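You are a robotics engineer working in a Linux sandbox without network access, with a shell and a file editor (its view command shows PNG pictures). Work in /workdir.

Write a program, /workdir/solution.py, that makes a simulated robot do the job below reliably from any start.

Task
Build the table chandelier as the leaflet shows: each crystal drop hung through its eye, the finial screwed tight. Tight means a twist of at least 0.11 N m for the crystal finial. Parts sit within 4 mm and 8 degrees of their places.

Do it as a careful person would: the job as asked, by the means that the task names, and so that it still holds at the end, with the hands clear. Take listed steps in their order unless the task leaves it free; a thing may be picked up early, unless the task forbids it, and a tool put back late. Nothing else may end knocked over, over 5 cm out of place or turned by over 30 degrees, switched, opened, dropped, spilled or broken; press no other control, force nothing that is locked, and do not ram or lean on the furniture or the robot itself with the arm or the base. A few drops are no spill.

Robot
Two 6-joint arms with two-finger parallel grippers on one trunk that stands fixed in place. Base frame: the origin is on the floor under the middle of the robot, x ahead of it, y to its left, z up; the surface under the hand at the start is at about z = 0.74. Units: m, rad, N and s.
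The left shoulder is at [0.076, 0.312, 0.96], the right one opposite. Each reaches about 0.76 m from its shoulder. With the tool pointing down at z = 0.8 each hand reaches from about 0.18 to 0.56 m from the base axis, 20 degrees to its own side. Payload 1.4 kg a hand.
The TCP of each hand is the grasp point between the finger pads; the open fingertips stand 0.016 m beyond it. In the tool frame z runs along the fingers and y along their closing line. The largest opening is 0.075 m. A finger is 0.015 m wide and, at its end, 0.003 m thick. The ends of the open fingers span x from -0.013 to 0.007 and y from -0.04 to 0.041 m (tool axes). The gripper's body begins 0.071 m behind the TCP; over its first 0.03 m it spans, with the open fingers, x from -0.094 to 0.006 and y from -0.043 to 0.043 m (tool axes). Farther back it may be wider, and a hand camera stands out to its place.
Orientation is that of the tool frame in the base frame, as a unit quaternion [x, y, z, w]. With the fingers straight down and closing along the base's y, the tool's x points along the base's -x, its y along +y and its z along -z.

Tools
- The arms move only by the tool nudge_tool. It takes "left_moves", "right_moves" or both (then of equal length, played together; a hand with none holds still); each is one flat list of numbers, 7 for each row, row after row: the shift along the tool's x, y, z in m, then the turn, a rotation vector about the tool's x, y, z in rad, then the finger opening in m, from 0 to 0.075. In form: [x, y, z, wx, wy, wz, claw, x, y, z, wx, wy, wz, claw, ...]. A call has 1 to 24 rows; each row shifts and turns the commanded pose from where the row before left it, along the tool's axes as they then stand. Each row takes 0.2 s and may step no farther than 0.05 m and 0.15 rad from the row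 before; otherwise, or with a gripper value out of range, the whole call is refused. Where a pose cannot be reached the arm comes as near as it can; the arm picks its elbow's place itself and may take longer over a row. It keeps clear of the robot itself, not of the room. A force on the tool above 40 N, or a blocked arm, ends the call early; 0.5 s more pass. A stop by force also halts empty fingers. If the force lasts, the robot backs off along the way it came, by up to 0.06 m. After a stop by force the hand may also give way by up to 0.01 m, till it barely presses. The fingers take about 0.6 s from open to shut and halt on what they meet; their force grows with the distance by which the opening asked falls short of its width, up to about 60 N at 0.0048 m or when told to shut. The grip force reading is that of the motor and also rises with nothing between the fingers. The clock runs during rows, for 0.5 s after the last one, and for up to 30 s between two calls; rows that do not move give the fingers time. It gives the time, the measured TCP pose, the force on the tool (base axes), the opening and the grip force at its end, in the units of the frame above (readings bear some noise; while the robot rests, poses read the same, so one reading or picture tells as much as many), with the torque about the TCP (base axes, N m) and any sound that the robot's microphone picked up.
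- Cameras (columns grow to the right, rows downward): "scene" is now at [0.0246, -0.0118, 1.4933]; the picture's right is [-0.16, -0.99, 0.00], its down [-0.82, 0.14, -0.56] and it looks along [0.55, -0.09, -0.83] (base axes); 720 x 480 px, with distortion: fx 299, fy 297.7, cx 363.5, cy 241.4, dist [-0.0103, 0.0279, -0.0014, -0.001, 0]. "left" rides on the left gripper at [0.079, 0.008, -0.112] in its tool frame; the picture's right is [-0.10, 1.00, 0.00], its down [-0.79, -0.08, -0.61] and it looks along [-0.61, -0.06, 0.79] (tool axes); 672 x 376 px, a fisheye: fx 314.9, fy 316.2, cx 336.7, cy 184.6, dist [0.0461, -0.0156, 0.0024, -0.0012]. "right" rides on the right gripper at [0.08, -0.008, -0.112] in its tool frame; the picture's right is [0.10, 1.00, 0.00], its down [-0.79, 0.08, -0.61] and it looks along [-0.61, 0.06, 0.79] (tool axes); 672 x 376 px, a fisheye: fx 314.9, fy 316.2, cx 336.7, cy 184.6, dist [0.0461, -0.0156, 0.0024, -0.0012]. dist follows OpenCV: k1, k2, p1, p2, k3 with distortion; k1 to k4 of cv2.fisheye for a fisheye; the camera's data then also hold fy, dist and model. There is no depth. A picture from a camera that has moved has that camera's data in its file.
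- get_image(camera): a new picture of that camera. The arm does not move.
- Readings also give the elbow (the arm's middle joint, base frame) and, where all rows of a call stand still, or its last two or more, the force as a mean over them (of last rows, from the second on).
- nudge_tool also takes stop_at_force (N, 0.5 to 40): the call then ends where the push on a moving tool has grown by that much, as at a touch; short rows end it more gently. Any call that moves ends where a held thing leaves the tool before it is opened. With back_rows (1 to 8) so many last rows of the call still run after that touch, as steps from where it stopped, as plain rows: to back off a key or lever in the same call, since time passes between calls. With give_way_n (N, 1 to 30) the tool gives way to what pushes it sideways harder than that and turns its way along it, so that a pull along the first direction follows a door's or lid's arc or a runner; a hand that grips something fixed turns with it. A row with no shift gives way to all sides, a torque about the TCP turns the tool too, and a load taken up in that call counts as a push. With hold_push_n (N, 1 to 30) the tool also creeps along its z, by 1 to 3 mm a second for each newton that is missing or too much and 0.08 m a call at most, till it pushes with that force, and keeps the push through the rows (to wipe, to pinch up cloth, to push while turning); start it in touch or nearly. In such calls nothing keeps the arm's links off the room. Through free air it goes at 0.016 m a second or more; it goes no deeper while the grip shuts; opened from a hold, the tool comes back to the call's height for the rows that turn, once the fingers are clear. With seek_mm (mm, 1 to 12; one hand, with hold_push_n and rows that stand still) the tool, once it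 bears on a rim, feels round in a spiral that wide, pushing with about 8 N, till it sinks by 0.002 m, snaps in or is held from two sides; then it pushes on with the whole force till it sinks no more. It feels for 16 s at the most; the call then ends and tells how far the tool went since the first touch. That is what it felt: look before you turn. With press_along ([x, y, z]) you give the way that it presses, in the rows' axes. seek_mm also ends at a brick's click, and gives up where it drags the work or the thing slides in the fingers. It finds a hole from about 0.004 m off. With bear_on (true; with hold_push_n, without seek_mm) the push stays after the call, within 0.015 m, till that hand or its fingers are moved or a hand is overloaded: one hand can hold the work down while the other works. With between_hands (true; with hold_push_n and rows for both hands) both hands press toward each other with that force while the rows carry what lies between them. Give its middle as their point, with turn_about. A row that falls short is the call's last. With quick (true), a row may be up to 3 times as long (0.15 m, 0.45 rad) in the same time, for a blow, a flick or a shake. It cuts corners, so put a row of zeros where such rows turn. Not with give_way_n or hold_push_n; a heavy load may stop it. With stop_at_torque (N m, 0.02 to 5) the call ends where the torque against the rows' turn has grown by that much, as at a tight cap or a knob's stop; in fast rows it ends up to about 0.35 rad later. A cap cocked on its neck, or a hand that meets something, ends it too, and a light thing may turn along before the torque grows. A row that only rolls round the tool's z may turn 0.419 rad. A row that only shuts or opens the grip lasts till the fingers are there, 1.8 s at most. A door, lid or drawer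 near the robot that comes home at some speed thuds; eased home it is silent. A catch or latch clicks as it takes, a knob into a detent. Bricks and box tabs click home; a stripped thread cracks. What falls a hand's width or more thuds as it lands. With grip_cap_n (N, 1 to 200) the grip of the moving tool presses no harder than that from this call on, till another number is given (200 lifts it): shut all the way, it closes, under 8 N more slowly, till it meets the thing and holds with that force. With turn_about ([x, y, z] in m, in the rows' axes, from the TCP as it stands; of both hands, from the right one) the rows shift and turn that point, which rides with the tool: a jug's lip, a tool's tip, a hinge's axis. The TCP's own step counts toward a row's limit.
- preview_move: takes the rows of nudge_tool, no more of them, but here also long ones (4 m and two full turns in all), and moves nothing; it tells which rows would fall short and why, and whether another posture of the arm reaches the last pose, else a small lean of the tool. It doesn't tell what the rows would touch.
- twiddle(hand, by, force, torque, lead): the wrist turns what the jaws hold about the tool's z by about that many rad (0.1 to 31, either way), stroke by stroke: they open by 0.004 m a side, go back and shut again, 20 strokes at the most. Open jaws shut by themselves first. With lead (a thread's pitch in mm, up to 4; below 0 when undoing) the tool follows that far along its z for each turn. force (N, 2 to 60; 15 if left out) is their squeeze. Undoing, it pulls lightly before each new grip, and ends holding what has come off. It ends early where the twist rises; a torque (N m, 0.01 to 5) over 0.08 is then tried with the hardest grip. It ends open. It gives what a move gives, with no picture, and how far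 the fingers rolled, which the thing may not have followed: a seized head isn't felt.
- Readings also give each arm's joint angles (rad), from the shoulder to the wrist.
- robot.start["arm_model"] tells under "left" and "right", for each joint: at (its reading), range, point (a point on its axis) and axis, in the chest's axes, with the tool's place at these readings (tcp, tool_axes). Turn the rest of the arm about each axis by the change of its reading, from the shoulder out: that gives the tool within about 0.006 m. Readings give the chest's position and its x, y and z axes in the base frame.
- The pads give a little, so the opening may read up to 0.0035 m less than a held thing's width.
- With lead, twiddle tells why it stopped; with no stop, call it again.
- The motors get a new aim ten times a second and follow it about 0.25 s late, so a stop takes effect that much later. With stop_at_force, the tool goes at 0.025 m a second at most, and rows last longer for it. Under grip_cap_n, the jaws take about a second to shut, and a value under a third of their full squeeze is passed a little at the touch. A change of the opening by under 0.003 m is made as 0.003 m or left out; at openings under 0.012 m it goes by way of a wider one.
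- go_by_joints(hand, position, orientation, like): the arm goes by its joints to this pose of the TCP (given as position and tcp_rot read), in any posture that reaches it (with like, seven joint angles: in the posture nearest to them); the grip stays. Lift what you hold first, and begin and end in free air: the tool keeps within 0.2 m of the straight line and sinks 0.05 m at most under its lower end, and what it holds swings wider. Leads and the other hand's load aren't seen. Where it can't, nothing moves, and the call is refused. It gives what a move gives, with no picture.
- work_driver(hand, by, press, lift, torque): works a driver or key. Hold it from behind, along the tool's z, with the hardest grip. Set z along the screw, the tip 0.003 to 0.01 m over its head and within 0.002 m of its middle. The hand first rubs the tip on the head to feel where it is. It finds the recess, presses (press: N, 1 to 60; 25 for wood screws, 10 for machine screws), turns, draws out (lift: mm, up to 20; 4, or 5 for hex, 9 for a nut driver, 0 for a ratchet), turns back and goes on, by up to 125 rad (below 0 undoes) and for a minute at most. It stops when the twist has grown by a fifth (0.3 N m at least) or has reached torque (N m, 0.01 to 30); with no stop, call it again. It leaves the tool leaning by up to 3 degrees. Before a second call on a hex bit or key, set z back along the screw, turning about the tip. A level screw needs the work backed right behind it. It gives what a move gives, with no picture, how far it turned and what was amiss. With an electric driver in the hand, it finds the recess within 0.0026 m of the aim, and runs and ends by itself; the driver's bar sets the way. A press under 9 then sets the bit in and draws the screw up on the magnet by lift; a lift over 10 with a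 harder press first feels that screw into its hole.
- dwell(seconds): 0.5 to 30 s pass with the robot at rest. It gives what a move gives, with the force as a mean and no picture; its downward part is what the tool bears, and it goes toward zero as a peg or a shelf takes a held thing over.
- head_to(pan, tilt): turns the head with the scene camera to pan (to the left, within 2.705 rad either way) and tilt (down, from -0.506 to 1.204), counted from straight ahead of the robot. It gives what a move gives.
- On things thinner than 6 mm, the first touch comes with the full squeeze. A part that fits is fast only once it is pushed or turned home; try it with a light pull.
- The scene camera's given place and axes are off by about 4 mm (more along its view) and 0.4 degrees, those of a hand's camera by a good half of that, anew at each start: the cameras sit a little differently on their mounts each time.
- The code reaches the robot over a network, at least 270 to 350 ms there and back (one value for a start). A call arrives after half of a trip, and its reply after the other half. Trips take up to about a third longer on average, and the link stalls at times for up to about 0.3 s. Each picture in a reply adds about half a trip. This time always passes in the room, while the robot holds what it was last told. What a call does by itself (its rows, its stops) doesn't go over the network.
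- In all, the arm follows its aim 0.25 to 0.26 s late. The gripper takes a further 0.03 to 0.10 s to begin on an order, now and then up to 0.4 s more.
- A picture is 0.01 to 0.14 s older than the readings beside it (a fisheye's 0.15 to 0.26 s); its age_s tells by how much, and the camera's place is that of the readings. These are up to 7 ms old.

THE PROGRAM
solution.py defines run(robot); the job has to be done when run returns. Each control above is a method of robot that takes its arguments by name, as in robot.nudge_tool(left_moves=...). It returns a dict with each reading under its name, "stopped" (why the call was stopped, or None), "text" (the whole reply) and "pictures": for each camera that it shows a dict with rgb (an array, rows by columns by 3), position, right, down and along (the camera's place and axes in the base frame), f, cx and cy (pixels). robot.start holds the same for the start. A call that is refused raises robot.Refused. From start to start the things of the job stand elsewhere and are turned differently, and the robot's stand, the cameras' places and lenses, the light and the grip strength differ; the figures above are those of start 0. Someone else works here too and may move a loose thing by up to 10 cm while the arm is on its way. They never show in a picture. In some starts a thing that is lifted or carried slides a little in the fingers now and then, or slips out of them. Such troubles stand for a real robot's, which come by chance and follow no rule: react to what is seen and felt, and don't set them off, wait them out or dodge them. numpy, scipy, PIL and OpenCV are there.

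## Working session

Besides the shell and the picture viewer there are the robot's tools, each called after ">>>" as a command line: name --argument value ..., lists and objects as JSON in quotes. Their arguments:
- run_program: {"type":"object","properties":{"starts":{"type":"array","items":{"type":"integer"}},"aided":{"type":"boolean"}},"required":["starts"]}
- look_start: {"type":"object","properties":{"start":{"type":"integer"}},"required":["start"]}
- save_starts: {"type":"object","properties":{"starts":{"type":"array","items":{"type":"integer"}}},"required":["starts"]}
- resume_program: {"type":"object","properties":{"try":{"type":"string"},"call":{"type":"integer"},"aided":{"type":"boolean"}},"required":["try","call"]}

Start 0 reads:
t: 0.0
left_position: [0.2509, 0.4755, 0.9684]
left_tcp_rot: [-0.007, 1.0, 0.002, -0.005]
left_wrist_force: [-0.2, 1.1, -0.7]
left_torque: [0.0, 0.0, 0.0]
left_gripper_width: 0.075
left_gripper_force: 0.1
left_joint angles: [-0.637, 0.089, 0.0, 1.78, 1.279, 1.58, -0.623]
left_elbow: [0.0951, 0.326, 1.223]
right_position: [0.2524, -0.0983, 1.0255]
right_tcp_rot: [-0.007, 1.0, 0.003, -0.003]
right_wrist_force: [-0.1, -0.5, -0.2]
right_torque: [0.02, -0.03, 0.01]
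right_gripper_width: 0.075
right_gripper_force: 0.1
right_joint angles: [0.705, 0.164, 0.0, 1.468, 1.51, 1.564, 0.691]
right_elbow: [0.108, -0.2589, 1.2199]
chest position: [-0.0, -0.0, 0.9599]
chest axes: [[1.0, 0.0, 0.0], [0.0, 1.0, 0.0], [0.0, 0.0, 1.0]]
head pan, tilt: [-0.166, 0.979]
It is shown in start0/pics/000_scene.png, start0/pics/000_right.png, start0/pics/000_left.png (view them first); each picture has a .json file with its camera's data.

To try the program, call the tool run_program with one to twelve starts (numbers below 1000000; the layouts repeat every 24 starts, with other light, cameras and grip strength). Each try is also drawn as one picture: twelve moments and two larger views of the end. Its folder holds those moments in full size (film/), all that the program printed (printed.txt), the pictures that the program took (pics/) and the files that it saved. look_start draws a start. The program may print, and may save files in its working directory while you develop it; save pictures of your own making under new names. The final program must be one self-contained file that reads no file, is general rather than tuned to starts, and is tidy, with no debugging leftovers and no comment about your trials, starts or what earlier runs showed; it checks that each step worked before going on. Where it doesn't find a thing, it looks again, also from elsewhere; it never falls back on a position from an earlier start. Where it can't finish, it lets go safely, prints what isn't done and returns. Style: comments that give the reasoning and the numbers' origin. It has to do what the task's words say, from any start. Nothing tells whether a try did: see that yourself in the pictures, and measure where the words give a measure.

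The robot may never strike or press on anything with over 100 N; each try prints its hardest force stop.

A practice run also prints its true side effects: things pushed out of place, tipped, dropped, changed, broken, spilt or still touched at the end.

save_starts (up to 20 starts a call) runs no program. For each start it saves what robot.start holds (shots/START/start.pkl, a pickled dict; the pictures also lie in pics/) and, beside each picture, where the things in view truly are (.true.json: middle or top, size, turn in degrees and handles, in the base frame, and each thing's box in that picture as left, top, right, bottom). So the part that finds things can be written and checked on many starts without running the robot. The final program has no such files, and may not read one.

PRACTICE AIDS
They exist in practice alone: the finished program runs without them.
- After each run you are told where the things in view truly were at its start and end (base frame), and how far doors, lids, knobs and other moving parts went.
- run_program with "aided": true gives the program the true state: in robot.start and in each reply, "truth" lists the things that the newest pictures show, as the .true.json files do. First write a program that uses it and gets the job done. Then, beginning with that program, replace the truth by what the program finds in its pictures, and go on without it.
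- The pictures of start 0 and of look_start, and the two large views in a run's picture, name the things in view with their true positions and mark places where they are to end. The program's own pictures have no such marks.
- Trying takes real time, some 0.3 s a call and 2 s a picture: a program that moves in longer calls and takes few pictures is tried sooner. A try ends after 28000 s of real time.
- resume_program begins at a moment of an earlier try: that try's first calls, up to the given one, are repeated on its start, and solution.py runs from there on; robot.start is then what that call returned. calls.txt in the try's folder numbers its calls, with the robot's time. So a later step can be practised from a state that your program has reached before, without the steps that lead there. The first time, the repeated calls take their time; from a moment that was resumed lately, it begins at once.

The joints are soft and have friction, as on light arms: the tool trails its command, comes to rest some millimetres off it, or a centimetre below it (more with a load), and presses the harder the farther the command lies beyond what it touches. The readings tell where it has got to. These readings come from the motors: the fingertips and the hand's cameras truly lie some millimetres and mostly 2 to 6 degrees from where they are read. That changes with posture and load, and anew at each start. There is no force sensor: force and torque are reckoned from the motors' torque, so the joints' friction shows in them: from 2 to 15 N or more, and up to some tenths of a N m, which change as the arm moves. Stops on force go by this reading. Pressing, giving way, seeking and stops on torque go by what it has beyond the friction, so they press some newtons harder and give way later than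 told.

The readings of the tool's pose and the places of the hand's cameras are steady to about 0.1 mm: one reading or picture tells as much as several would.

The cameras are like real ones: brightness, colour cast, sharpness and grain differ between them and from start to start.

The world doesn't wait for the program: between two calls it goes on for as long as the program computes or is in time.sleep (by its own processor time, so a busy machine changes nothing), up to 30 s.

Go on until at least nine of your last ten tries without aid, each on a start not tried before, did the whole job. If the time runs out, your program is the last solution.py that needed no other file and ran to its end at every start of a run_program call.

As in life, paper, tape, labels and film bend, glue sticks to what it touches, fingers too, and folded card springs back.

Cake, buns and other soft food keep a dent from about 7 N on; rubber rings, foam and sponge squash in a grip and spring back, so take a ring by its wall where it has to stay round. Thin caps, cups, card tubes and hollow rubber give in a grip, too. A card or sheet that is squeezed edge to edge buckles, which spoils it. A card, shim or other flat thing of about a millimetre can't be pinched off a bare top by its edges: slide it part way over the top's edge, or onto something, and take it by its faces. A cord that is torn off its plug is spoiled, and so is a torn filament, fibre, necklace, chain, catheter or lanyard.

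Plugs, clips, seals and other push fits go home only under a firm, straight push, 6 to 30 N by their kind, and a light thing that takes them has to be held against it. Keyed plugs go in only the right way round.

```bash
cd /workdir; ls -laR . | head -50; cat start0/pics/*.json; nproc; free -g; python3 -c "import cv2, scipy, numpy; print(cv2.__version__, scipy.__version__, numpy.__version__)"; python3 --version; pip list 2>/dev/null
```

```text
.:
total 16
drwxr-xr-x  4 agent agent 4096 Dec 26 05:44 .
drwxr-xr-x 22 root  root  4096 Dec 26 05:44 ..
drwxr-xr-x  2 agent agent 4096 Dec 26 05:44 pics
drwxr-xr-x  3 agent agent 4096 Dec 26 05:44 start0

./pics:
total 8
drwxr-xr-x 2 agent agent 4096 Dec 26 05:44 .
drwxr-xr-x 4 agent agent 4096 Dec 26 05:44 ..

./start0:
total 12
drwxr-xr-x 3 agent agent 4096 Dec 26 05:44 .
drwxr-xr-x 4 agent agent 4096 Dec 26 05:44 ..
drwxr-xr-x 2 agent agent 4096 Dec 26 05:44 pics

./start0/pics:
total 1164
drwxr-xr-x 2 agent agent   4096 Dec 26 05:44 .
drwxr-xr-x 3 agent agent   4096 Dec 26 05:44 ..
-rw-r--r-- 1 agent agent    274 Jan  1  1970 000_left.json
-rw-r--r-- 1 agent agent 373020 Jan  1  1970 000_left.png
-rw-r--r-- 1 agent agent    276 Jan  1  1970 000_right.json
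-rw-r--r-- 1 agent agent 340761 Jan  1  1970 000_right.png
-rw-r--r-- 1 agent agent    279 Jan  1  1970 000_scene.json
-rw-r--r-- 1 agent agent 446841 Jan  1  1970 000_scene.png
{"position": [0.1728, 0.4817, 1.081], "right": [0.0828, 0.9966, 0.0041], "down": [0.7963, -0.0686, 0.601], "along": [0.5992, -0.0466, -0.7992], "f": 314.9, "cx": 336.7, "cy": 184.6, "fy": 316.2, "dist": [0.0461, -0.0156, 0.0024, -0.0012], "model": "fisheye", "age_s": 0.188}{"position": [0.1739, -0.1084, 1.1386], "right": [-0.1112, 0.9937, 0.0077], "down": [0.7899, 0.0837, 0.6075], "along": [0.6031, 0.0736, -0.7943], "f": 314.9, "cx": 336.7, "cy": 184.6, "fy": 316.2, "dist": [0.0461, -0.0156, 0.0024, -0.0012], "model": "fisheye", "age_s": 0.238}{"position": [0.0246, -0.0118, 1.4933], "right": [-0.1647, -0.9863, 0.0], "down": [-0.8185, 0.1367, -0.5581], "along": [0.5504, -0.0919, -0.8298], "f": 299.0, "cx": 363.5, "cy": 241.4, "fy": 297.7, "dist": [-0.0103, 0.0279, -0.0014, -0.001, 0], "model": "radial", "age_s": 0.049}2
               total        used        free      shared  buff/cache   available
Mem:               3           0           3           0           0           3
Swap:              0           0           0
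4.12.0 1.16.1 2.3.5
Python 3.13.15
```

View /workdir/start0/pics/000_scene.png

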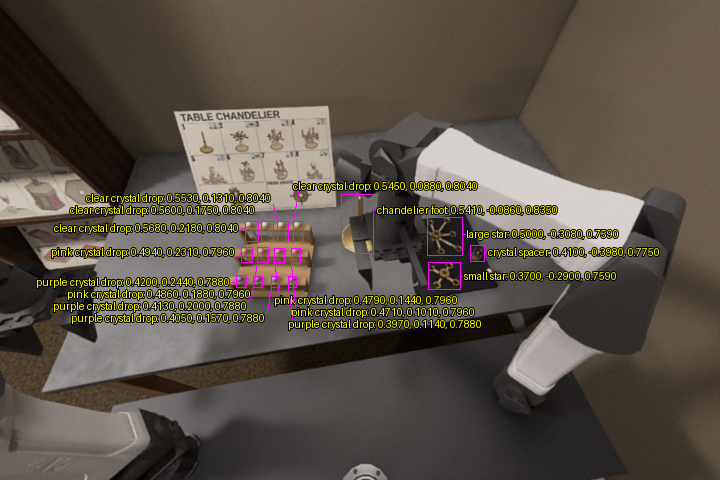

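View /workdir/start0/pics/000_right.png

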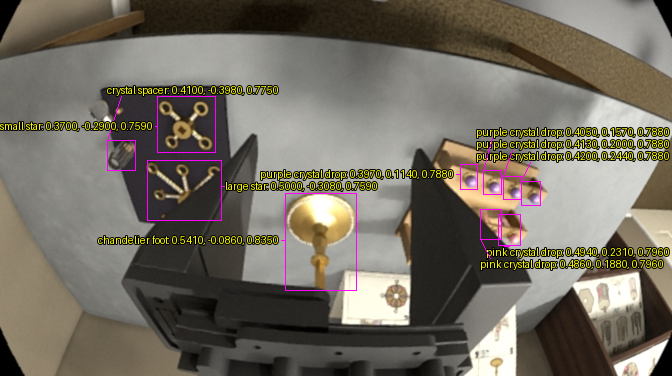

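View /workdir/start0/pics/000_left.png

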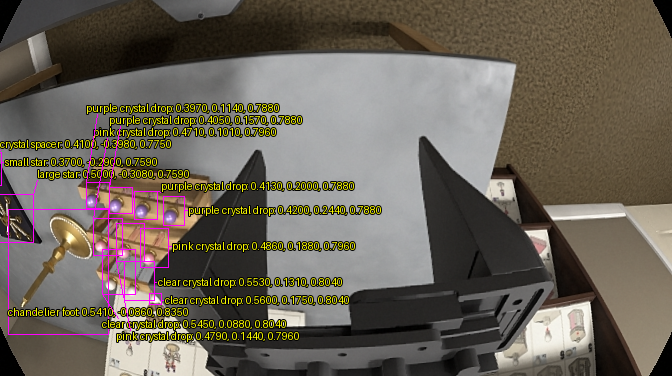

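>>> save_starts --starts '[0,1,2,3,4,5,6,7,8,9,10,11,12,13,14,15,16,17,18,19]'

```text
shots/0: start.pkl, pics/000_scene.true.json, pics/000_right.true.json, pics/000_left.true.json
shots/1: start.pkl, pics/000_scene.true.json, pics/000_right.true.json, pics/000_left.true.json
shots/2: start.pkl, pics/000_scene.true.json, pics/000_right.true.json, pics/000_left.true.json
shots/3: start.pkl, pics/000_scene.true.json, pics/000_right.true.json, pics/000_left.true.json
shots/4: start.pkl, pics/000_scene.true.json, pics/000_right.true.json, pics/000_left.true.json
shots/5: start.pkl, pics/000_scene.true.json, pics/000_right.true.json, pics/000_left.true.json
shots/6: start.pkl, pics/000_scene.true.json, pics/000_right.true.json, pics/000_left.true.json
shots/7: start.pkl, pics/000_scene.true.json, pics/000_right.true.json, pics/000_left.true.json
shots/8: start.pkl, pics/000_scene.true.json, pics/000_right.true.json, pics/000_left.true.json
shots/9: start.pkl, pics/000_scene.true.json, pics/000_right.true.json, pics/000_left.true.json
shots/10: start.pkl, pics/000_scene.true.json, pics/000_right.true.json, pics/000_left.true.json
shots/11: start.pkl, pics/000_scene.true.json, pics/000_right.true.json, pics/000_left.true.json
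shots/12: start.pkl, pics/000_scene.true.json, pics/000_right.true.json, pics/000_left.true.json
shots/13: start.pkl, pics/000_scene.true.json, pics/000_right.true.json, pics/000_left.true.json
shots/14: start.pkl, pics/000_scene.true.json, pics/000_right.true.json, pics/000_left.true.json
shots/15: start.pkl, pics/000_scene.true.json, pics/000_right.true.json, pics/000_left.true.json
shots/16: start.pkl, pics/000_scene.true.json, pics/000_right.true.json, pics/000_left.true.json
shots/17: start.pkl, pics/000_scene.true.json, pics/000_right.true.json, pics/000_left.true.json
shots/18: start.pkl, pics/000_scene.true.json, pics/000_right.true.json, pics/000_left.true.json
shots/19: start.pkl, pics/000_scene.true.json, pics/000_right.true.json, pics/000_left.true.json
```

>>> look_start --start 1

```text
t: 0.0
left_position: [0.2673, 0.4516, 0.9923]
left_tcp_rot: [-0.006, 1.0, 0.003, -0.005]
left_wrist_force: [0.6, -0.1, -0.1]
left_torque: [0.0, 0.01, 0.0]
left_gripper_width: 0.0749
left_gripper_force: 0.0
left_joint angles: [-0.538, 0.089, 0.0, 1.686, 1.374, 1.581, -0.525]
left_elbow: [0.0969, 0.3221, 1.2229]
right_position: [0.3055, -0.1285, 0.9713]
right_tcp_rot: [-0.006, 1.0, 0.005, -0.004]
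right_wrist_force: [-0.3, 0.7, 0.0]
right_torque: [0.05, 0.0, 0.0]
right_gripper_width: 0.0749
right_gripper_force: 0.0
right_joint angles: [0.529, 0.246, 0.0, 1.583, 1.312, 1.559, 0.518]
right_elbow: [0.1329, -0.2571, 1.216]
chest position: [0.0001, -0.0, 0.9601]
chest axes: [[1.0, 0.0004, 0.0], [-0.0004, 1.0, 0.0], [0.0, 0.0, 1.0]]
head pan, tilt: [-0.23, 0.962]
pictures: runs/002_start1/pics/000_scene.png, runs/002_start1/pics/000_right.png, runs/002_start1/pics/000_left.png
```

>>> save_starts --starts '[20,21,22,23]'

```text
shots/20: start.pkl, pics/000_scene.true.json, pics/000_right.true.json, pics/000_left.true.json
shots/21: start.pkl, pics/000_scene.true.json, pics/000_right.true.json, pics/000_left.true.json
shots/22: start.pkl, pics/000_scene.true.json, pics/000_right.true.json, pics/000_left.true.json
shots/23: start.pkl, pics/000_scene.true.json, pics/000_right.true.json, pics/000_left.true.json
```

```bash
cd /workdir; cat shots/0/pics/000_scene.true.json; echo; python3 -c "
import pickle
s=pickle.load(open('shots/0/start.pkl','rb'))
for k,v in s.items():
    if k=='pictures':
        for c,p in v.items(): print(c,{a:(b if a!='rgb' else b.shape) for a,b in p.items()})
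    else: print(k,':',v)
"
```

```text
{"time_s": 0.0, "things": [{"name": "chandelier foot", "centre": [0.541, -0.086, 0.835], "size": [0.12, 0.12, 0.191], "yaw": -37.0, "tilt": 0, "foot_top_z": [0.74, 0.931], "box": [341, 194, 373, 253]}, {"name": "large star", "centre": [0.5, -0.308, 0.759], "size": [0.172, 0.172, 0.018], "yaw": -45.0, "tilt": 0, "foot_top_z": [0.75, 0.768], "box": [427, 217, 462, 255]}, {"name": "crystal spacer", "centre": [0.41, -0.398, 0.775], "size": [0.029, 0.029, 0.05], "yaw": -90.0, "tilt": 0, "foot_top_z": [0.75, 0.8], "box": [470, 245, 484, 261]}, {"name": "small star", "centre": [0.37, -0.29, 0.759], "size": [0.096, 0.096, 0.018], "yaw": -45.0, "tilt": 0, "foot_top_z": [0.75, 0.768], "box": [428, 262, 460, 289]}, {"name": "clear crystal drop", "centre": [0.568, 0.218, 0.804], "size": [0.018, 0.018, 0.088], "yaw": -100.0, "tilt": 0, "foot_top_z": [0.76, 0.847], "box": [245, 221, 258, 241]}, {"name": "clear crystal drop", "centre": [0.56, 0.175, 0.804], "size": [0.018, 0.018, 0.088], "yaw": -100.0, "tilt": 0, "foot_top_z": [0.76, 0.847], "box": [261, 221, 273, 241]}, {"name": "clear crystal drop", "centre": [0.553, 0.131, 0.804], "size": [0.018, 0.018, 0.088], "yaw": -100.0, "tilt": 0, "foot_top_z": [0.76, 0.847], "box": [277, 221, 288, 241]}, {"name": "clear crystal drop", "centre": [0.545, 0.088, 0.804], "size": [0.018, 0.018, 0.088], "yaw": -100.0, "tilt": 0, "foot_top_z": [0.76, 0.847], "box": [293, 221, 303, 241]}, {"name": "pink crystal drop", "centre": [0.494, 0.231, 0.796], "size": [0.018, 0.018, 0.072], "yaw": -100.0, "tilt": 0, "foot_top_z": [0.76, 0.831], "box": [241, 247, 252, 262]}, {"name": "pink crystal drop", "centre": [0.486, 0.188, 0.796], "size": [0.018, 0.018, 0.072], "yaw": -100.0, "tilt": 0, "foot_top_z": [0.76, 0.831],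 "box": [257, 247, 268, 262]}, {"name": "pink crystal drop", "centre": [0.479, 0.144, 0.796], "size": [0.018, 0.018, 0.072], "yaw": -100.0, "tilt": 0, "foot_top_z": [0.76, 0.831], "box": [274, 248, 284, 262]}, {"name": "pink crystal drop", "centre": [0.471, 0.101, 0.796], "size": [0.018, 0.018, 0.072], "yaw": -100.0, "tilt": 0, "foot_top_z": [0.76, 0.831], "box": [291, 248, 300, 263]}, {"name": "purple crystal drop", "centre": [0.42, 0.244, 0.788], "size": [0.018, 0.018, 0.055], "yaw": -100.0, "tilt": 0, "foot_top_z": [0.76, 0.815], "box": [236, 275, 246, 287]}, {"name": "purple crystal drop", "centre": [0.413, 0.2, 0.788], "size": [0.018, 0.018, 0.055], "yaw": -100.0, "tilt": 0, "foot_top_z": [0.76, 0.815], "box": [253, 276, 262, 287]}, {"name": "purple crystal drop", "centre": [0.405, 0.157, 0.788], "size": [0.018, 0.018, 0.055], "yaw": -100.0, "tilt": 0, "foot_top_z": [0.76, 0.815], "box": [271, 276, 279, 287]}, {"name": "purple crystal drop", "centre": [0.397, 0.114, 0.788], "size": [0.018, 0.018, 0.055], "yaw": -100.0, "tilt": 0, "foot_top_z": [0.76, 0.815], "box": [288, 276, 296, 287]}]}
stopped : None
text : t: 0.0
left_position: [0.2509, 0.4755, 0.9684]
left_tcp_rot: [-0.007, 1.0, 0.002, -0.005]
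left_wrist_force: [-0.2, 1.1, -0.7]
left_torque: [0.0, 0.0, 0.0]
left_gripper_width: 0.075
left_gripper_force: 0.1
left_joint angles: [-0.637, 0.089, 0.0, 1.78, 1.279, 1.58, -0.623]
left_elbow: [0.0951, 0.326, 1.223]
right_position: [0.2524, -0.0983, 1.0255]
right_tcp_rot: [-0.007, 1.0, 0.003, -0.003]
right_wrist_force: [-0.1, -0.5, -0.2]
right_torque: [0.02, -0.03, 0.01]
right_gripper_width: 0.075
right_gripper_force: 0.1
right_joint angles: [0.705, 0.164, 0.0, 1.468, 1.51, 1.564, 0.691]
right_elbow: [0.108, -0.2589, 1.2199]
chest position: [-0.0, -0.0, 0.9599]
chest axes: [[1.0, 0.0, 0.0], [0.0, 1.0, 0.0], [0.0, 0.0, 1.0]]
head pan, tilt: [-0.166, 0.979]
t : 0.0
left_position : [0.2509, 0.4755, 0.9684]
left_tcp_rot : [-0.007, 1.0, 0.002, -0.005]
left_wrist_force : [-0.2, 1.1, -0.7]
left_torque : [0.0, 0.0, 0.0]
left_gripper_width : 0.075
left_gripper_force : 0.1
left_joint angles : [-0.637, 0.089, 0.0, 1.78, 1.279, 1.58, -0.623]
left_elbow : [0.0951, 0.326, 1.223]
right_position : [0.2524, -0.0983, 1.0255]
right_tcp_rot : [-0.007, 1.0, 0.003, -0.003]
right_wrist_force : [-0.1, -0.5, -0.2]
right_torque : [0.02, -0.03, 0.01]
right_gripper_width : 0.075
right_gripper_force : 0.1
right_joint angles : [0.705, 0.164, 0.0, 1.468, 1.51, 1.564, 0.691]
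right_elbow : [0.108, -0.2589, 1.2199]
chest position : [-0.0, -0.0, 0.9599]
chest axes : [[1.0, 0.0, 0.0], [0.0, 1.0, 0.0], [0.0, 0.0, 1.0]]
head pan, tilt : [-0.166, 0.979]
scene {'position': array([ 0.0246, -0.0118,  1.4933]), 'right': array([-0.1647, -0.9863,  0.    ]), 'down': array([-0.8185,  0.1367, -0.5581]), 'along': array([ 0.5504, -0.0919, -0.8298]), 'f': 299.0, 'cx': 363.5, 'cy': 241.4, 'fy': 297.7, 'dist': array([-0.0103,  0.0279, -0.0014, -0.001 ,  0.    ]), 'model': 'radial', 'age_s': 0.049, 'rgb': (480, 720, 3)}
right {'position': array([ 0.1739, -0.1084,  1.1386]), 'right': array([-0.1112,  0.9937,  0.0077]), 'down': array([0.7899, 0.0837, 0.6075]), 'along': array([ 0.6031,  0.0736, -0.7943]), 'f': 314.9, 'cx': 336.7, 'cy': 184.6, 'fy': 316.2, 'dist': array([ 0.0461, -0.0156,  0.0024, -0.0012]), 'model': 'fisheye', 'age_s': 0.238, 'rgb': (376, 672, 3)}
left {'position': array([0.1728, 0.4817, 1.081 ]), 'right': array([0.0828, 0.9966, 0.0041]), 'down': array([ 0.7963, -0.0686,  0.601 ]), 'along': array([ 0.5992, -0.0466, -0.7992]), 'f': 314.9, 'cx': 336.7, 'cy': 184.6, 'fy': 316.2, 'dist': array([ 0.0461, -0.0156,  0.0024, -0.0012]), 'model': 'fisheye', 'age_s': 0.188, 'rgb': (376, 672, 3)}
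arm_model : {'left': {'at': [-0.63757, 0.08971, 0.0, 1.78006, 1.27898, 1.58022, -0.62361], 'range': [[-2.58309, 3.01942], [-1.53589, 2.05949], [0.0, 0.0], [0.03491, 3.05433], [-1.53589, 1.53589], [0.03491, 3.10669], [-2.05949, 2.05949]], 'point': [[0.06, 0.3, -0.0409], [0.0761, 0.3119, 0.0], [0.0761, 0.3119, 0.0], [0.0951, 0.326, 0.2629], [0.2974, 0.4758, 0.2481], [0.3287, 0.499, 0.1738], [0.2966, 0.4756, 0.1388]], 'axis': [[0.0, 0.0, -1.0], [-0.5952, 0.8036, 0.0], [0.0, 0.0, 0.0], [-0.5952, 0.8036, 0.0], [-0.5952, 0.8036, 0.0], [0.8036, 0.5952, -0.0072], [0.0114, -0.0032, 0.9999]], 'slides': [False, False, False, False, False, False, False], 'tcp': [0.2511, 0.4755, 0.0083], 'tool_axes': [[-0.9998, -0.0139, 0.0113], [-0.0138, 0.9999, 0.0034], [-0.0114, 0.0032, -0.9999]]}, 'right': {'at': [0.70459, 0.16354, 0.0, 1.46817, 1.51006, 1.56382, 0.69132], 'range': [[-2.58309, 3.01942], [-1.53589, 2.05949], [0.0, 0.0], [0.03491, 3.05433], [-1.53589, 1.53589], [0.03491, 3.10669], [-2.05949, 2.05949]], 'point': [[0.06, -0.3, -0.0409], [0.0752, -0.287, 0.0], [0.0752, -0.287, 0.0], [0.108, -0.2592, 0.2605], [0.2971, -0.0984, 0.3054], [0.3272, -0.0729, 0.2314], [0.2969, -0.0983, 0.1961]], 'axis': [[0.0, 0.0, 1.0], [-0.6477, 0.7619, 0.0], [0.0, 0.0, 0.0], [-0.6477, 0.7619, 0.0], [-0.6477, 0.7619, 0.0], [-0.7619, -0.6477, 0.0002], [-0.0047, 0.0052, -1.0]], 'slides': [False, False, False, False, False, False, False], 'tcp': [0.2523, -0.0982, 0.0654], 'tool_axes': [[-0.9999, -0.0133, 0.0046], [-0.0132, 0.9999, 0.0052], [-0.0047, 0.0052, -1.0]]}}
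```

View /workdir/runs/002_start1/pics/000_scene.png

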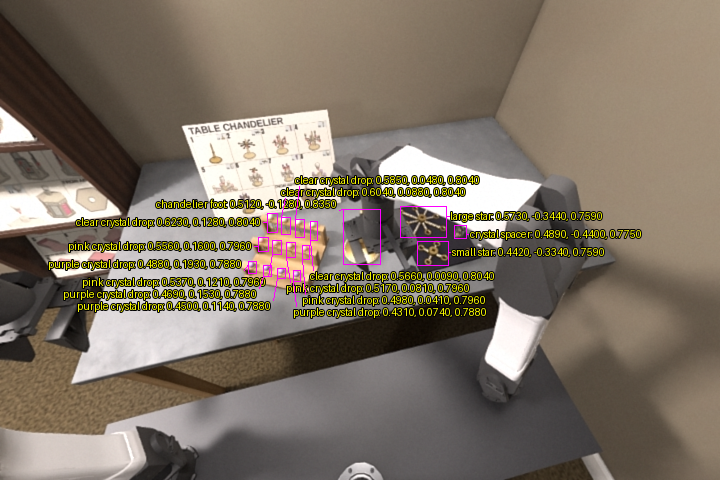

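```bash
cd /workdir; mkdir -p dev view; cat > dev/mont.py <<'E'
import pickle, json, numpy as np, cv2
ims=[]
for i in range(24):
    s=pickle.load(open(f'shots/{i}/start.pkl','rb'))
    im=s['pictures']['scene']['rgb'][70:350,150:570].copy()
    cv2.putText(im,str(i),(5,20),0,0.7,(255,255,0),2)
    ims.append(im)
    th={}
    for c in ['scene','left','right']:
        for t in json.load(open(f'shots/{i}/pics/000_{c}.true.json'))['things']:
            th[(t['name'],tuple(t['centre']))]=t
    print('==',i,s['left_position'],s['right_position'],s['head pan, tilt'])
    out=[]
    for k,t in th.items():
        if 'drop' not in t['name']: print('   ',t['name'],t['centre'],t['size'],t['yaw'],t['foot_top_z'])
    for n in ['clear','pink','purple']:
        d=[t for t in th.values() if t['name'].startswith(n)]
        if d: print('   ',n,len(d),np.round(np.mean([t['centre'] for t in d],0),3),d[0]['size'],d[0]['yaw'],d[0]['foot_top_z'])
    oth=set(t['name'] for t in th.values() if 'drop' in t['name'])
    print('   ',oth)
for k in range(2):
    M=np.vstack([np.hstack(ims[12*k+4*r:12*k+4*r+4]) for r in range(3)])
    cv2.imwrite(f'view/m{k}.png',M[...,::-1])
E
python3 dev/mont.py
```

```text
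== 0 [0.2509, 0.4755, 0.9684] [0.2524, -0.0983, 1.0255] [-0.166, 0.979]
    chandelier foot [0.541, -0.086, 0.835] [0.12, 0.12, 0.191] -37.0 [0.74, 0.931]
    large star [0.5, -0.308, 0.759] [0.172, 0.172, 0.018] -45.0 [0.75, 0.768]
    crystal spacer [0.41, -0.398, 0.775] [0.029, 0.029, 0.05] -90.0 [0.75, 0.8]
    small star [0.37, -0.29, 0.759] [0.096, 0.096, 0.018] -45.0 [0.75, 0.768]
    clear 4 [0.556 0.153 0.804] [0.018, 0.018, 0.088] -100.0 [0.76, 0.847]
    pink 4 [0.483 0.166 0.796] [0.018, 0.018, 0.072] -100.0 [0.76, 0.831]
    purple 4 [0.409 0.179 0.788] [0.018, 0.018, 0.055] -100.0 [0.76, 0.815]
    {'purple crystal drop', 'pink crystal drop', 'clear crystal drop'}
== 1 [0.2673, 0.4516, 0.9923] [0.3055, -0.1285, 0.9713] [-0.23, 0.962]
    chandelier foot [0.512, -0.128, 0.835] [0.12, 0.12, 0.191] -90.0 [0.74, 0.931]
    large star [0.573, -0.344, 0.759] [0.172, 0.172, 0.018] -41.0 [0.75, 0.768]
    crystal spacer [0.489, -0.44, 0.775] [0.029, 0.029, 0.05] -86.0 [0.75, 0.8]
    small star [0.442, -0.334, 0.759] [0.096, 0.096, 0.018] -41.0 [0.75, 0.768]
    clear 4 [0.594 0.068 0.804] [0.018, 0.018, 0.088] -116.0 [0.76, 0.847]
    pink 4 [0.527 0.101 0.796] [0.018, 0.018, 0.072] -116.0 [0.76, 0.831]
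    purple 4 [0.46  0.133 0.788] [0.018, 0.018, 0.055] -116.0 [0.76, 0.815]
    {'purple crystal drop', 'pink crystal drop', 'clear crystal drop'}
== 2 [0.2649, 0.4607, 0.9685] [0.2966, -0.151, 0.9995] [-0.154, 0.852]
    chandelier foot [0.533, -0.117, 0.835] [0.12, 0.12, 0.191] 40.0 [0.74, 0.931]
    large star [0.515, -0.338, 0.759] [0.172, 0.172, 0.018] -41.0 [0.75, 0.768]
    crystal spacer [0.431, -0.433, 0.775] [0.029, 0.029, 0.05] -86.0 [0.75, 0.8]
    small star [0.384, -0.328, 0.759] [0.096, 0.096, 0.018] -41.0 [0.75, 0.768]
    clear 4 [0.514 0.093 0.804] [0.018, 0.018, 0.088] -113.0 [0.76, 0.847]
    pink 4 [0.444 0.122 0.796] [0.018, 0.018, 0.072] -113.0 [0.76, 0.831]
    purple 4 [0.376 0.152 0.788] [0.018, 0.018, 0.055] -113.0 [0.76, 0.815]
    {'purple crystal drop', 'pink crystal drop', 'clear crystal drop'}
== 3 [0.3418, 0.1984, 0.9713] [0.3152, -0.1063, 0.9726] [-0.195, 0.977]
    chandelier foot [0.521, -0.048, 0.835] [0.12, 0.12, 0.191] -104.0 [0.74, 0.931]
    large star [0.508, -0.308, 0.759] [0.172, 0.172, 0.018] -47.0 [0.75, 0.768]
    crystal spacer [0.415, -0.394, 0.775] [0.029, 0.029, 0.05] -92.0 [0.75, 0.8]
    small star [0.379, -0.285, 0.759] [0.096, 0.096, 0.018] -47.0 [0.75, 0.768]
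    clear 4 [0.542 0.151 0.804] [0.018, 0.018, 0.088] -116.0 [0.76, 0.847]
    pink 4 [0.475 0.184 0.796] [0.018, 0.018, 0.072] -116.0 [0.76, 0.831]
    purple 4 [0.408 0.217 0.788] [0.018, 0.018, 0.055] -116.0 [0.76, 0.815]
    {'purple crystal drop', 'pink crystal drop', 'clear crystal drop'}
== 4 [0.3359, 0.2807, 0.9705] [0.3183, -0.0915, 0.9707] [-0.11, 0.892]
    chandelier foot [0.593, 0.012, 0.835] [0.12, 0.12, 0.191] -127.0 [0.74, 0.931]
    large star [0.616, -0.249, 0.759] [0.172, 0.172, 0.018] -41.0 [0.75, 0.768]
    crystal spacer [0.533, -0.346, 0.775] [0.029, 0.029, 0.05] -86.0 [0.75, 0.8]
    small star [0.485, -0.241, 0.759] [0.096, 0.096, 0.018] -41.0 [0.75, 0.768]
    clear 4 [0.626 0.28  0.804] [0.018, 0.018, 0.088] -79.0 [0.76, 0.847]
    pink 4 [0.552 0.266 0.796] [0.018, 0.018, 0.072] -79.0 [0.76, 0.831]
    purple 4 [0.478 0.252 0.788] [0.018, 0.018, 0.055] -79.0 [0.76, 0.815]
    {'purple crystal drop', 'pink crystal drop', 'clear crystal drop'}
== 5 [0.2134, 0.5061, 1.0219] [0.2668, -0.0426, 0.9717] [-0.035, 0.841]
    chandelier foot [0.513, 0.022, 0.835] [0.12, 0.12, 0.191] 30.0 [0.74, 0.931]
    large star [0.55, -0.208, 0.759] [0.172, 0.172, 0.018] -45.0 [0.75, 0.768]
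    crystal spacer [0.46, -0.298, 0.775] [0.029, 0.029, 0.05] -90.0 [0.75, 0.8]
    small star [0.42, -0.19, 0.759] [0.096, 0.096, 0.018] -45.0 [0.75, 0.768]
    clear 4 [0.633 0.236 0.804] [0.018, 0.018, 0.088] -113.0 [0.76, 0.847]
    pink 4 [0.564 0.265 0.796] [0.018, 0.018, 0.072] -113.0 [0.76, 0.831]
    purple 4 [0.495 0.294 0.788] [0.018, 0.018, 0.055] -113.0 [0.76, 0.815]
    {'purple crystal drop', 'pink crystal drop', 'clear crystal drop'}
== 6 [0.3038, 0.2538, 1.0095] [0.2655, -0.0525, 0.9717] [-0.005, 0.948]
    chandelier foot [0.572, 0.004, 0.835] [0.12, 0.12, 0.191] -15.0 [0.74, 0.931]
    large star [0.571, -0.248, 0.759] [0.172, 0.172, 0.018] -40.0 [0.75, 0.768]
    crystal spacer [0.489, -0.346, 0.775] [0.029, 0.029, 0.05] -85.0 [0.75, 0.8]
    small star [0.44, -0.241, 0.759] [0.096, 0.096, 0.018] -40.0 [0.75, 0.768]
    clear 4 [0.552 0.222 0.804] [0.018, 0.018, 0.088] -101.0 [0.76, 0.847]
    pink 4 [0.479 0.236 0.796] [0.018, 0.018, 0.072] -101.0 [0.76, 0.831]
    purple 4 [0.406 0.251 0.788] [0.018, 0.018, 0.055] -101.0 [0.76, 0.815]
    {'purple crystal drop', 'pink crystal drop', 'clear crystal drop'}
== 7 [0.2919, 0.2689, 1.0208] [0.2677, -0.0432, 0.9706] [0.038, 0.918]
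    chandelier foot [0.613, 0.051, 0.835] [0.12, 0.12, 0.191] -85.0 [0.74, 0.931]
    large star [0.587, -0.205, 0.759] [0.172, 0.172, 0.018] -49.0 [0.75, 0.768]
    crystal spacer [0.492, -0.289, 0.775] [0.029, 0.029, 0.05] -94.0 [0.75, 0.8]
    small star [0.459, -0.179, 0.759] [0.096, 0.096, 0.018] -49.0 [0.75, 0.768]
    clear 4 [0.551 0.296 0.804] [0.018, 0.018, 0.088] -86.0 [0.76, 0.847]
    pink 4 [0.476 0.291 0.796] [0.018, 0.018, 0.072] -86.0 [0.76, 0.831]
    purple 4 [0.402 0.286 0.788] [0.018, 0.018, 0.055] -86.0 [0.76, 0.815]
    {'purple crystal drop', 'pink crystal drop', 'clear crystal drop'}
== 8 [0.2133, 0.5072, 1.0209] [0.2702, -0.0461, 1.0022] [-0.098, 0.941]
    chandelier foot [0.468, 0.005, 0.835] [0.12, 0.12, 0.191] -15.0 [0.74, 0.931]
    large star [0.503, -0.228, 0.759] [0.172, 0.172, 0.018] -26.0 [0.75, 0.768]
    crystal spacer [0.447, -0.343, 0.775] [0.029, 0.029, 0.05] -71.0 [0.75, 0.8]
    small star [0.374, -0.254, 0.759] [0.096, 0.096, 0.018] -26.0 [0.75, 0.768]
    clear 4 [0.562 0.233 0.804] [0.018, 0.018, 0.088] -114.0 [0.76, 0.847]
    pink 4 [0.494 0.264 0.796] [0.018, 0.018, 0.072] -114.0 [0.76, 0.831]
    purple 4 [0.425 0.295 0.788] [0.018, 0.018, 0.055] -114.0 [0.76, 0.815]
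    {'purple crystal drop', 'pink crystal drop', 'clear crystal drop'}
== 9 [0.3162, 0.2372, 1.0001] [0.2662, -0.0513, 0.9714] [-0.115, 1.019]
    chandelier foot [0.462, 0.003, 0.835] [0.12, 0.12, 0.191] 92.0 [0.74, 0.931]
    large star [0.507, -0.198, 0.759] [0.172, 0.172, 0.018] -43.0 [0.75, 0.768]
    crystal spacer [0.419, -0.29, 0.775] [0.029, 0.029, 0.05] -88.0 [0.75, 0.8]
    small star [0.376, -0.183, 0.759] [0.096, 0.096, 0.018] -43.0 [0.75, 0.768]
    clear 4 [0.562 0.208 0.804] [0.018, 0.018, 0.088] -87.0 [0.76, 0.847]
    pink 4 [0.488 0.204 0.796] [0.018, 0.018, 0.072] -87.0 [0.76, 0.831]
    purple 4 [0.412 0.2   0.788] [0.018, 0.018, 0.055] -87.0 [0.76, 0.815]
    {'purple crystal drop', 'pink crystal drop', 'clear crystal drop'}
== 10 [0.339, 0.2541, 0.9709] [0.2644, -0.0649, 0.9723] [-0.035, 0.99]
    chandelier foot [0.474, -0.055, 0.835] [0.12, 0.12, 0.191] -93.0 [0.74, 0.931]
    large star [0.554, -0.303, 0.759] [0.172, 0.172, 0.018] -45.0 [0.75, 0.768]
    crystal spacer [0.465, -0.393, 0.775] [0.029, 0.029, 0.05] -90.0 [0.75, 0.8]
    small star [0.424, -0.285, 0.759] [0.096, 0.096, 0.018] -45.0 [0.75, 0.768]
    clear 4 [0.537 0.202 0.804] [0.018, 0.018, 0.088] -96.0 [0.76, 0.847]
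    pink 4 [0.462 0.21  0.796] [0.018, 0.018, 0.072] -96.0 [0.76, 0.831]
    purple 4 [0.388 0.218 0.788] [0.018, 0.018, 0.055] -96.0 [0.76, 0.815]
    {'purple crystal drop', 'pink crystal drop', 'clear crystal drop'}
== 11 [0.2357, 0.4915, 0.968] [0.3181, -0.0938, 0.9714] [-0.002, 0.838]
    chandelier foot [0.576, 0.002, 0.835] [0.12, 0.12, 0.191] 169.0 [0.74, 0.931]
    large star [0.591, -0.244, 0.759] [0.172, 0.172, 0.018] -44.0 [0.75, 0.768]
    crystal spacer [0.503, -0.336, 0.775] [0.029, 0.029, 0.05] -89.0 [0.75, 0.8]
    small star [0.46, -0.229, 0.759] [0.096, 0.096, 0.018] -44.0 [0.75, 0.768]
    clear 4 [0.609 0.216 0.804] [0.018, 0.018, 0.088] -83.0 [0.76, 0.847]
    pink 4 [0.534 0.207 0.796] [0.018, 0.018, 0.072] -83.0 [0.76, 0.831]
    purple 4 [0.46  0.197 0.788] [0.018, 0.018, 0.055] -83.0 [0.76, 0.815]
    {'purple crystal drop', 'pink crystal drop', 'clear crystal drop'}
== 12 [0.2595, 0.4649, 0.9971] [0.2954, -0.156, 0.9702] [-0.075, 1.014]
    chandelier foot [0.505, -0.088, 0.835] [0.12, 0.12, 0.191] -12.0 [0.74, 0.931]
    large star [0.572, -0.338, 0.759] [0.172, 0.172, 0.018] -39.0 [0.75, 0.768]
    crystal spacer [0.492, -0.437, 0.775] [0.029, 0.029, 0.05] -84.0 [0.75, 0.8]
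    small star [0.441, -0.334, 0.759] [0.096, 0.096, 0.018] -39.0 [0.75, 0.768]
    clear 4 [0.6   0.192 0.804] [0.018, 0.018, 0.088] -59.0 [0.76, 0.847]
    pink 4 [0.536 0.153 0.796] [0.018, 0.018, 0.072] -59.0 [0.76, 0.831]
    purple 4 [0.471 0.114 0.788] [0.018, 0.018, 0.055] -59.0 [0.76, 0.815]
    {'purple crystal drop', 'pink crystal drop', 'clear crystal drop'}
== 13 [0.2724, 0.4503, 1.0051] [0.303, -0.1354, 0.9712] [-0.216, 0.894]
    chandelier foot [0.514, -0.11, 0.835] [0.12, 0.12, 0.191] -180.0 [0.74, 0.931]
    large star [0.543, -0.33, 0.759] [0.172, 0.172, 0.018] -23.0 [0.75, 0.768]
    crystal spacer [0.493, -0.448, 0.775] [0.029, 0.029, 0.05] -68.0 [0.75, 0.8]
    small star [0.415, -0.363, 0.759] [0.096, 0.096, 0.018] -23.0 [0.75, 0.768]
    clear 4 [0.528 0.102 0.804] [0.018, 0.018, 0.088] -88.0 [0.76, 0.847]
    pink 4 [0.453 0.099 0.796] [0.018, 0.018, 0.072] -88.0 [0.76, 0.831]
    purple 4 [0.378 0.097 0.788] [0.018, 0.018, 0.055] -88.0 [0.76, 0.815]
    {'purple crystal drop', 'pink crystal drop', 'clear crystal drop'}
== 14 [0.334, 0.3215, 0.9706] [0.2667, -0.0454, 0.9715] [0.0, 0.948]
    chandelier foot [0.576, 0.001, 0.835] [0.12, 0.12, 0.191] 101.0 [0.74, 0.931]
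    large star [0.55, -0.208, 0.759] [0.172, 0.172, 0.018] -45.0 [0.75, 0.768]
    crystal spacer [0.46, -0.298, 0.775] [0.029, 0.029, 0.05] -90.0 [0.75, 0.8]
    small star [0.42, -0.19, 0.759] [0.096, 0.096, 0.018] -45.0 [0.75, 0.768]
    clear 4 [0.582 0.251 0.804] [0.018, 0.018, 0.088] -120.0 [0.76, 0.847]
    pink 4 [0.516 0.288 0.796] [0.018, 0.018, 0.072] -120.0 [0.76, 0.831]
    purple 4 [0.451 0.325 0.788] [0.018, 0.018, 0.055] -120.0 [0.76, 0.815]
    {'purple crystal drop', 'pink crystal drop', 'clear crystal drop'}
== 15 [0.2351, 0.4924, 0.9897] [0.3177, -0.0961, 0.9715] [-0.368, 0.962]
    chandelier foot [0.523, -0.04, 0.835] [0.12, 0.12, 0.191] 95.0 [0.74, 0.931]
    large star [0.497, -0.298, 0.759] [0.172, 0.172, 0.018] -47.0 [0.75, 0.768]
    crystal spacer [0.404, -0.385, 0.775] [0.029, 0.029, 0.05] -92.0 [0.75, 0.8]
    small star [0.368, -0.275, 0.759] [0.096, 0.096, 0.018] -47.0 [0.75, 0.768]
    clear 4 [0.492 0.186 0.804] [0.018, 0.018, 0.088] -106.0 [0.76, 0.847]
    pink 4 [0.42  0.207 0.796] [0.018, 0.018, 0.072] -106.0 [0.76, 0.831]
    purple 4 [0.347 0.227 0.788] [0.018, 0.018, 0.055] -106.0 [0.76, 0.815]
    {'purple crystal drop', 'pink crystal drop', 'clear crystal drop'}
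== 16 [0.2514, 0.4761, 0.9678] [0.3153, -0.0984, 0.9718] [-0.042, 0.953]
    chandelier foot [0.553, -0.088, 0.835] [0.12, 0.12, 0.191] 69.0 [0.74, 0.931]
    large star [0.554, -0.321, 0.759] [0.172, 0.172, 0.018] -53.0 [0.75, 0.768]
    crystal spacer [0.453, -0.398, 0.775] [0.029, 0.029, 0.05] -98.0 [0.75, 0.8]
    small star [0.428, -0.285, 0.759] [0.096, 0.096, 0.018] -53.0 [0.75, 0.768]
    clear 4 [0.574 0.171 0.804] [0.018, 0.018, 0.088] -92.0 [0.76, 0.847]
    pink 4 [0.499 0.174 0.796] [0.018, 0.018, 0.072] -92.0 [0.76, 0.831]
    purple 4 [0.424 0.177 0.788] [0.018, 0.018, 0.055] -92.0 [0.76, 0.815]
    {'purple crystal drop', 'pink crystal drop', 'clear crystal drop'}
== 17 [0.2802, 0.2797, 1.0161] [0.3087, -0.3765, 0.9668] [0.316, 0.789]
    chandelier foot [0.528, 0.093, 0.835] [0.12, 0.12, 0.191] 1.0 [0.74, 0.931]
    large star [0.603, -0.166, 0.759] [0.172, 0.172, 0.018] -57.0 [0.75, 0.768]
    crystal spacer [0.496, -0.235, 0.775] [0.029, 0.029, 0.05] -102.0 [0.75, 0.8]
    small star [0.48, -0.121, 0.759] [0.096, 0.096, 0.018] -57.0 [0.75, 0.768]
    clear 4 [0.592 0.327 0.804] [0.018, 0.018, 0.088] -98.0 [0.76, 0.847]
    pink 4 [0.518 0.337 0.796] [0.018, 0.018, 0.072] -98.0 [0.76, 0.831]
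    purple 4 [0.444 0.347 0.788] [0.018, 0.018, 0.055] -98.0 [0.76, 0.815]
    {'purple crystal drop', 'pink crystal drop', 'clear crystal drop'}
== 18 [0.2503, 0.4803, 1.0111] [0.2585, -0.0847, 0.9975] [-0.38, 1.159]
    chandelier foot [0.437, -0.06, 0.835] [0.12, 0.12, 0.191] 109.0 [0.74, 0.931]
    large star [0.52, -0.282, 0.759] [0.172, 0.172, 0.018] -34.0 [0.75, 0.768]
    crystal spacer [0.449, -0.388, 0.775] [0.029, 0.029, 0.05] -79.0 [0.75, 0.8]
    small star [0.389, -0.29, 0.759] [0.096, 0.096, 0.018] -34.0 [0.75, 0.768]
    clear 4 [0.531 0.193 0.804] [0.018, 0.018, 0.088] -71.0 [0.76, 0.847]
    pink 4 [0.46  0.169 0.796] [0.018, 0.018, 0.072] -71.0 [0.76, 0.831]
    purple 4 [0.389 0.144 0.788] [0.018, 0.018, 0.055] -71.0 [0.76, 0.815]
    {'purple crystal drop', 'pink crystal drop', 'clear crystal drop'}
== 19 [0.244, 0.4861, 1.0276] [0.2775, -0.4376, 0.9698] [-0.15, 0.794]
    chandelier foot [0.534, -0.054, 0.835] [0.12, 0.12, 0.191] -105.0 [0.74, 0.931]
    large star [0.593, -0.278, 0.759] [0.172, 0.172, 0.018] -38.0 [0.75, 0.768]
    crystal spacer [0.514, -0.378, 0.775] [0.029, 0.029, 0.05] -83.0 [0.75, 0.8]
    small star [0.462, -0.275, 0.759] [0.096, 0.096, 0.018] -38.0 [0.75, 0.768]
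    clear 4 [0.564 0.204 0.804] [0.018, 0.018, 0.088] -83.0 [0.76, 0.847]
    pink 4 [0.49  0.195 0.796] [0.018, 0.018, 0.072] -83.0 [0.76, 0.831]
    purple 4 [0.416 0.186 0.788] [0.018, 0.018, 0.055] -83.0 [0.76, 0.815]
    {'purple crystal drop', 'pink crystal drop', 'clear crystal drop'}
== 20 [0.175, 0.538, 0.968] [0.2693, -0.004, 0.9714] [0.094, 0.963]
    chandelier foot [0.542, 0.068, 0.835] [0.12, 0.12, 0.191] -26.0 [0.74, 0.931]
    large star [0.5, -0.158, 0.759] [0.172, 0.172, 0.018] -45.0 [0.75, 0.768]
    crystal spacer [0.41, -0.248, 0.775] [0.029, 0.029, 0.05] -90.0 [0.75, 0.8]
    small star [0.37, -0.14, 0.759] [0.096, 0.096, 0.018] -45.0 [0.75, 0.768]
    clear 4 [0.514 0.33  0.804] [0.018, 0.018, 0.088] -117.0 [0.76, 0.847]
    pink 4 [0.447 0.364 0.796] [0.018, 0.018, 0.072] -117.0 [0.76, 0.831]
    purple 4 [0.381 0.398 0.788] [0.018, 0.018, 0.055] -117.0 [0.76, 0.815]
    {'purple crystal drop', 'pink crystal drop', 'clear crystal drop'}
== 21 [0.2418, 0.4872, 0.9955] [0.2647, -0.0623, 1.0127] [0.058, 0.967]
    chandelier foot [0.59, -0.033, 0.835] [0.12, 0.12, 0.191] 61.0 [0.74, 0.931]
    large star [0.55, -0.305, 0.759] [0.172, 0.172, 0.018] -41.0 [0.75, 0.768]
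    crystal spacer [0.467, -0.402, 0.775] [0.029, 0.029, 0.05] -86.0 [0.75, 0.8]
    small star [0.419, -0.297, 0.759] [0.096, 0.096, 0.018] -41.0 [0.75, 0.768]
    clear 4 [0.502 0.176 0.804] [0.018, 0.018, 0.088] -100.0 [0.76, 0.847]
    pink 4 [0.428 0.189 0.796] [0.018, 0.018, 0.072] -100.0 [0.76, 0.831]
    purple 4 [0.354 0.202 0.788] [0.018, 0.018, 0.055] -100.0 [0.76, 0.815]
    {'purple crystal drop', 'pink crystal drop', 'clear crystal drop'}
== 22 [0.3398, 0.2039, 0.9706] [0.2641, -0.0742, 0.9712] [-0.117, 0.984]
    chandelier foot [0.5, -0.046, 0.835] [0.12, 0.12, 0.191] -53.0 [0.74, 0.931]
    large star [0.513, -0.297, 0.759] [0.172, 0.172, 0.018] -49.0 [0.75, 0.768]
    crystal spacer [0.418, -0.381, 0.775] [0.029, 0.029, 0.05] -94.0 [0.75, 0.8]
    small star [0.385, -0.271, 0.759] [0.096, 0.096, 0.018] -49.0 [0.75, 0.768]
    clear 4 [0.482 0.165 0.804] [0.018, 0.018, 0.088] -87.0 [0.76, 0.847]
    pink 4 [0.407 0.161 0.796] [0.018, 0.018, 0.072] -87.0 [0.76, 0.831]
    purple 4 [0.332 0.158 0.788] [0.018, 0.018, 0.055] -87.0 [0.76, 0.815]
    {'purple crystal drop', 'pink crystal drop', 'clear crystal drop'}
== 23 [0.3139, 0.2414, 0.9709] [0.2849, -0.4222, 0.968] [-0.068, 0.93]
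    chandelier foot [0.535, -0.004, 0.835] [0.12, 0.12, 0.191] -3.0 [0.74, 0.931]
    large star [0.555, -0.261, 0.759] [0.172, 0.172, 0.018] -44.0 [0.75, 0.768]
    crystal spacer [0.466, -0.351, 0.775] [0.029, 0.029, 0.05] -89.0 [0.75, 0.8]
    small star [0.425, -0.244, 0.759] [0.096, 0.096, 0.018] -44.0 [0.75, 0.768]
    clear 4 [0.623 0.256 0.804] [0.018, 0.018, 0.088] -72.0 [0.76, 0.847]
    pink 4 [0.552 0.233 0.796] [0.018, 0.018, 0.072] -72.0 [0.76, 0.831]
    purple 4 [0.48  0.21  0.788] [0.018, 0.018, 0.055] -72.0 [0.76, 0.815]
    {'purple crystal drop', 'pink crystal drop', 'clear crystal drop'}
```

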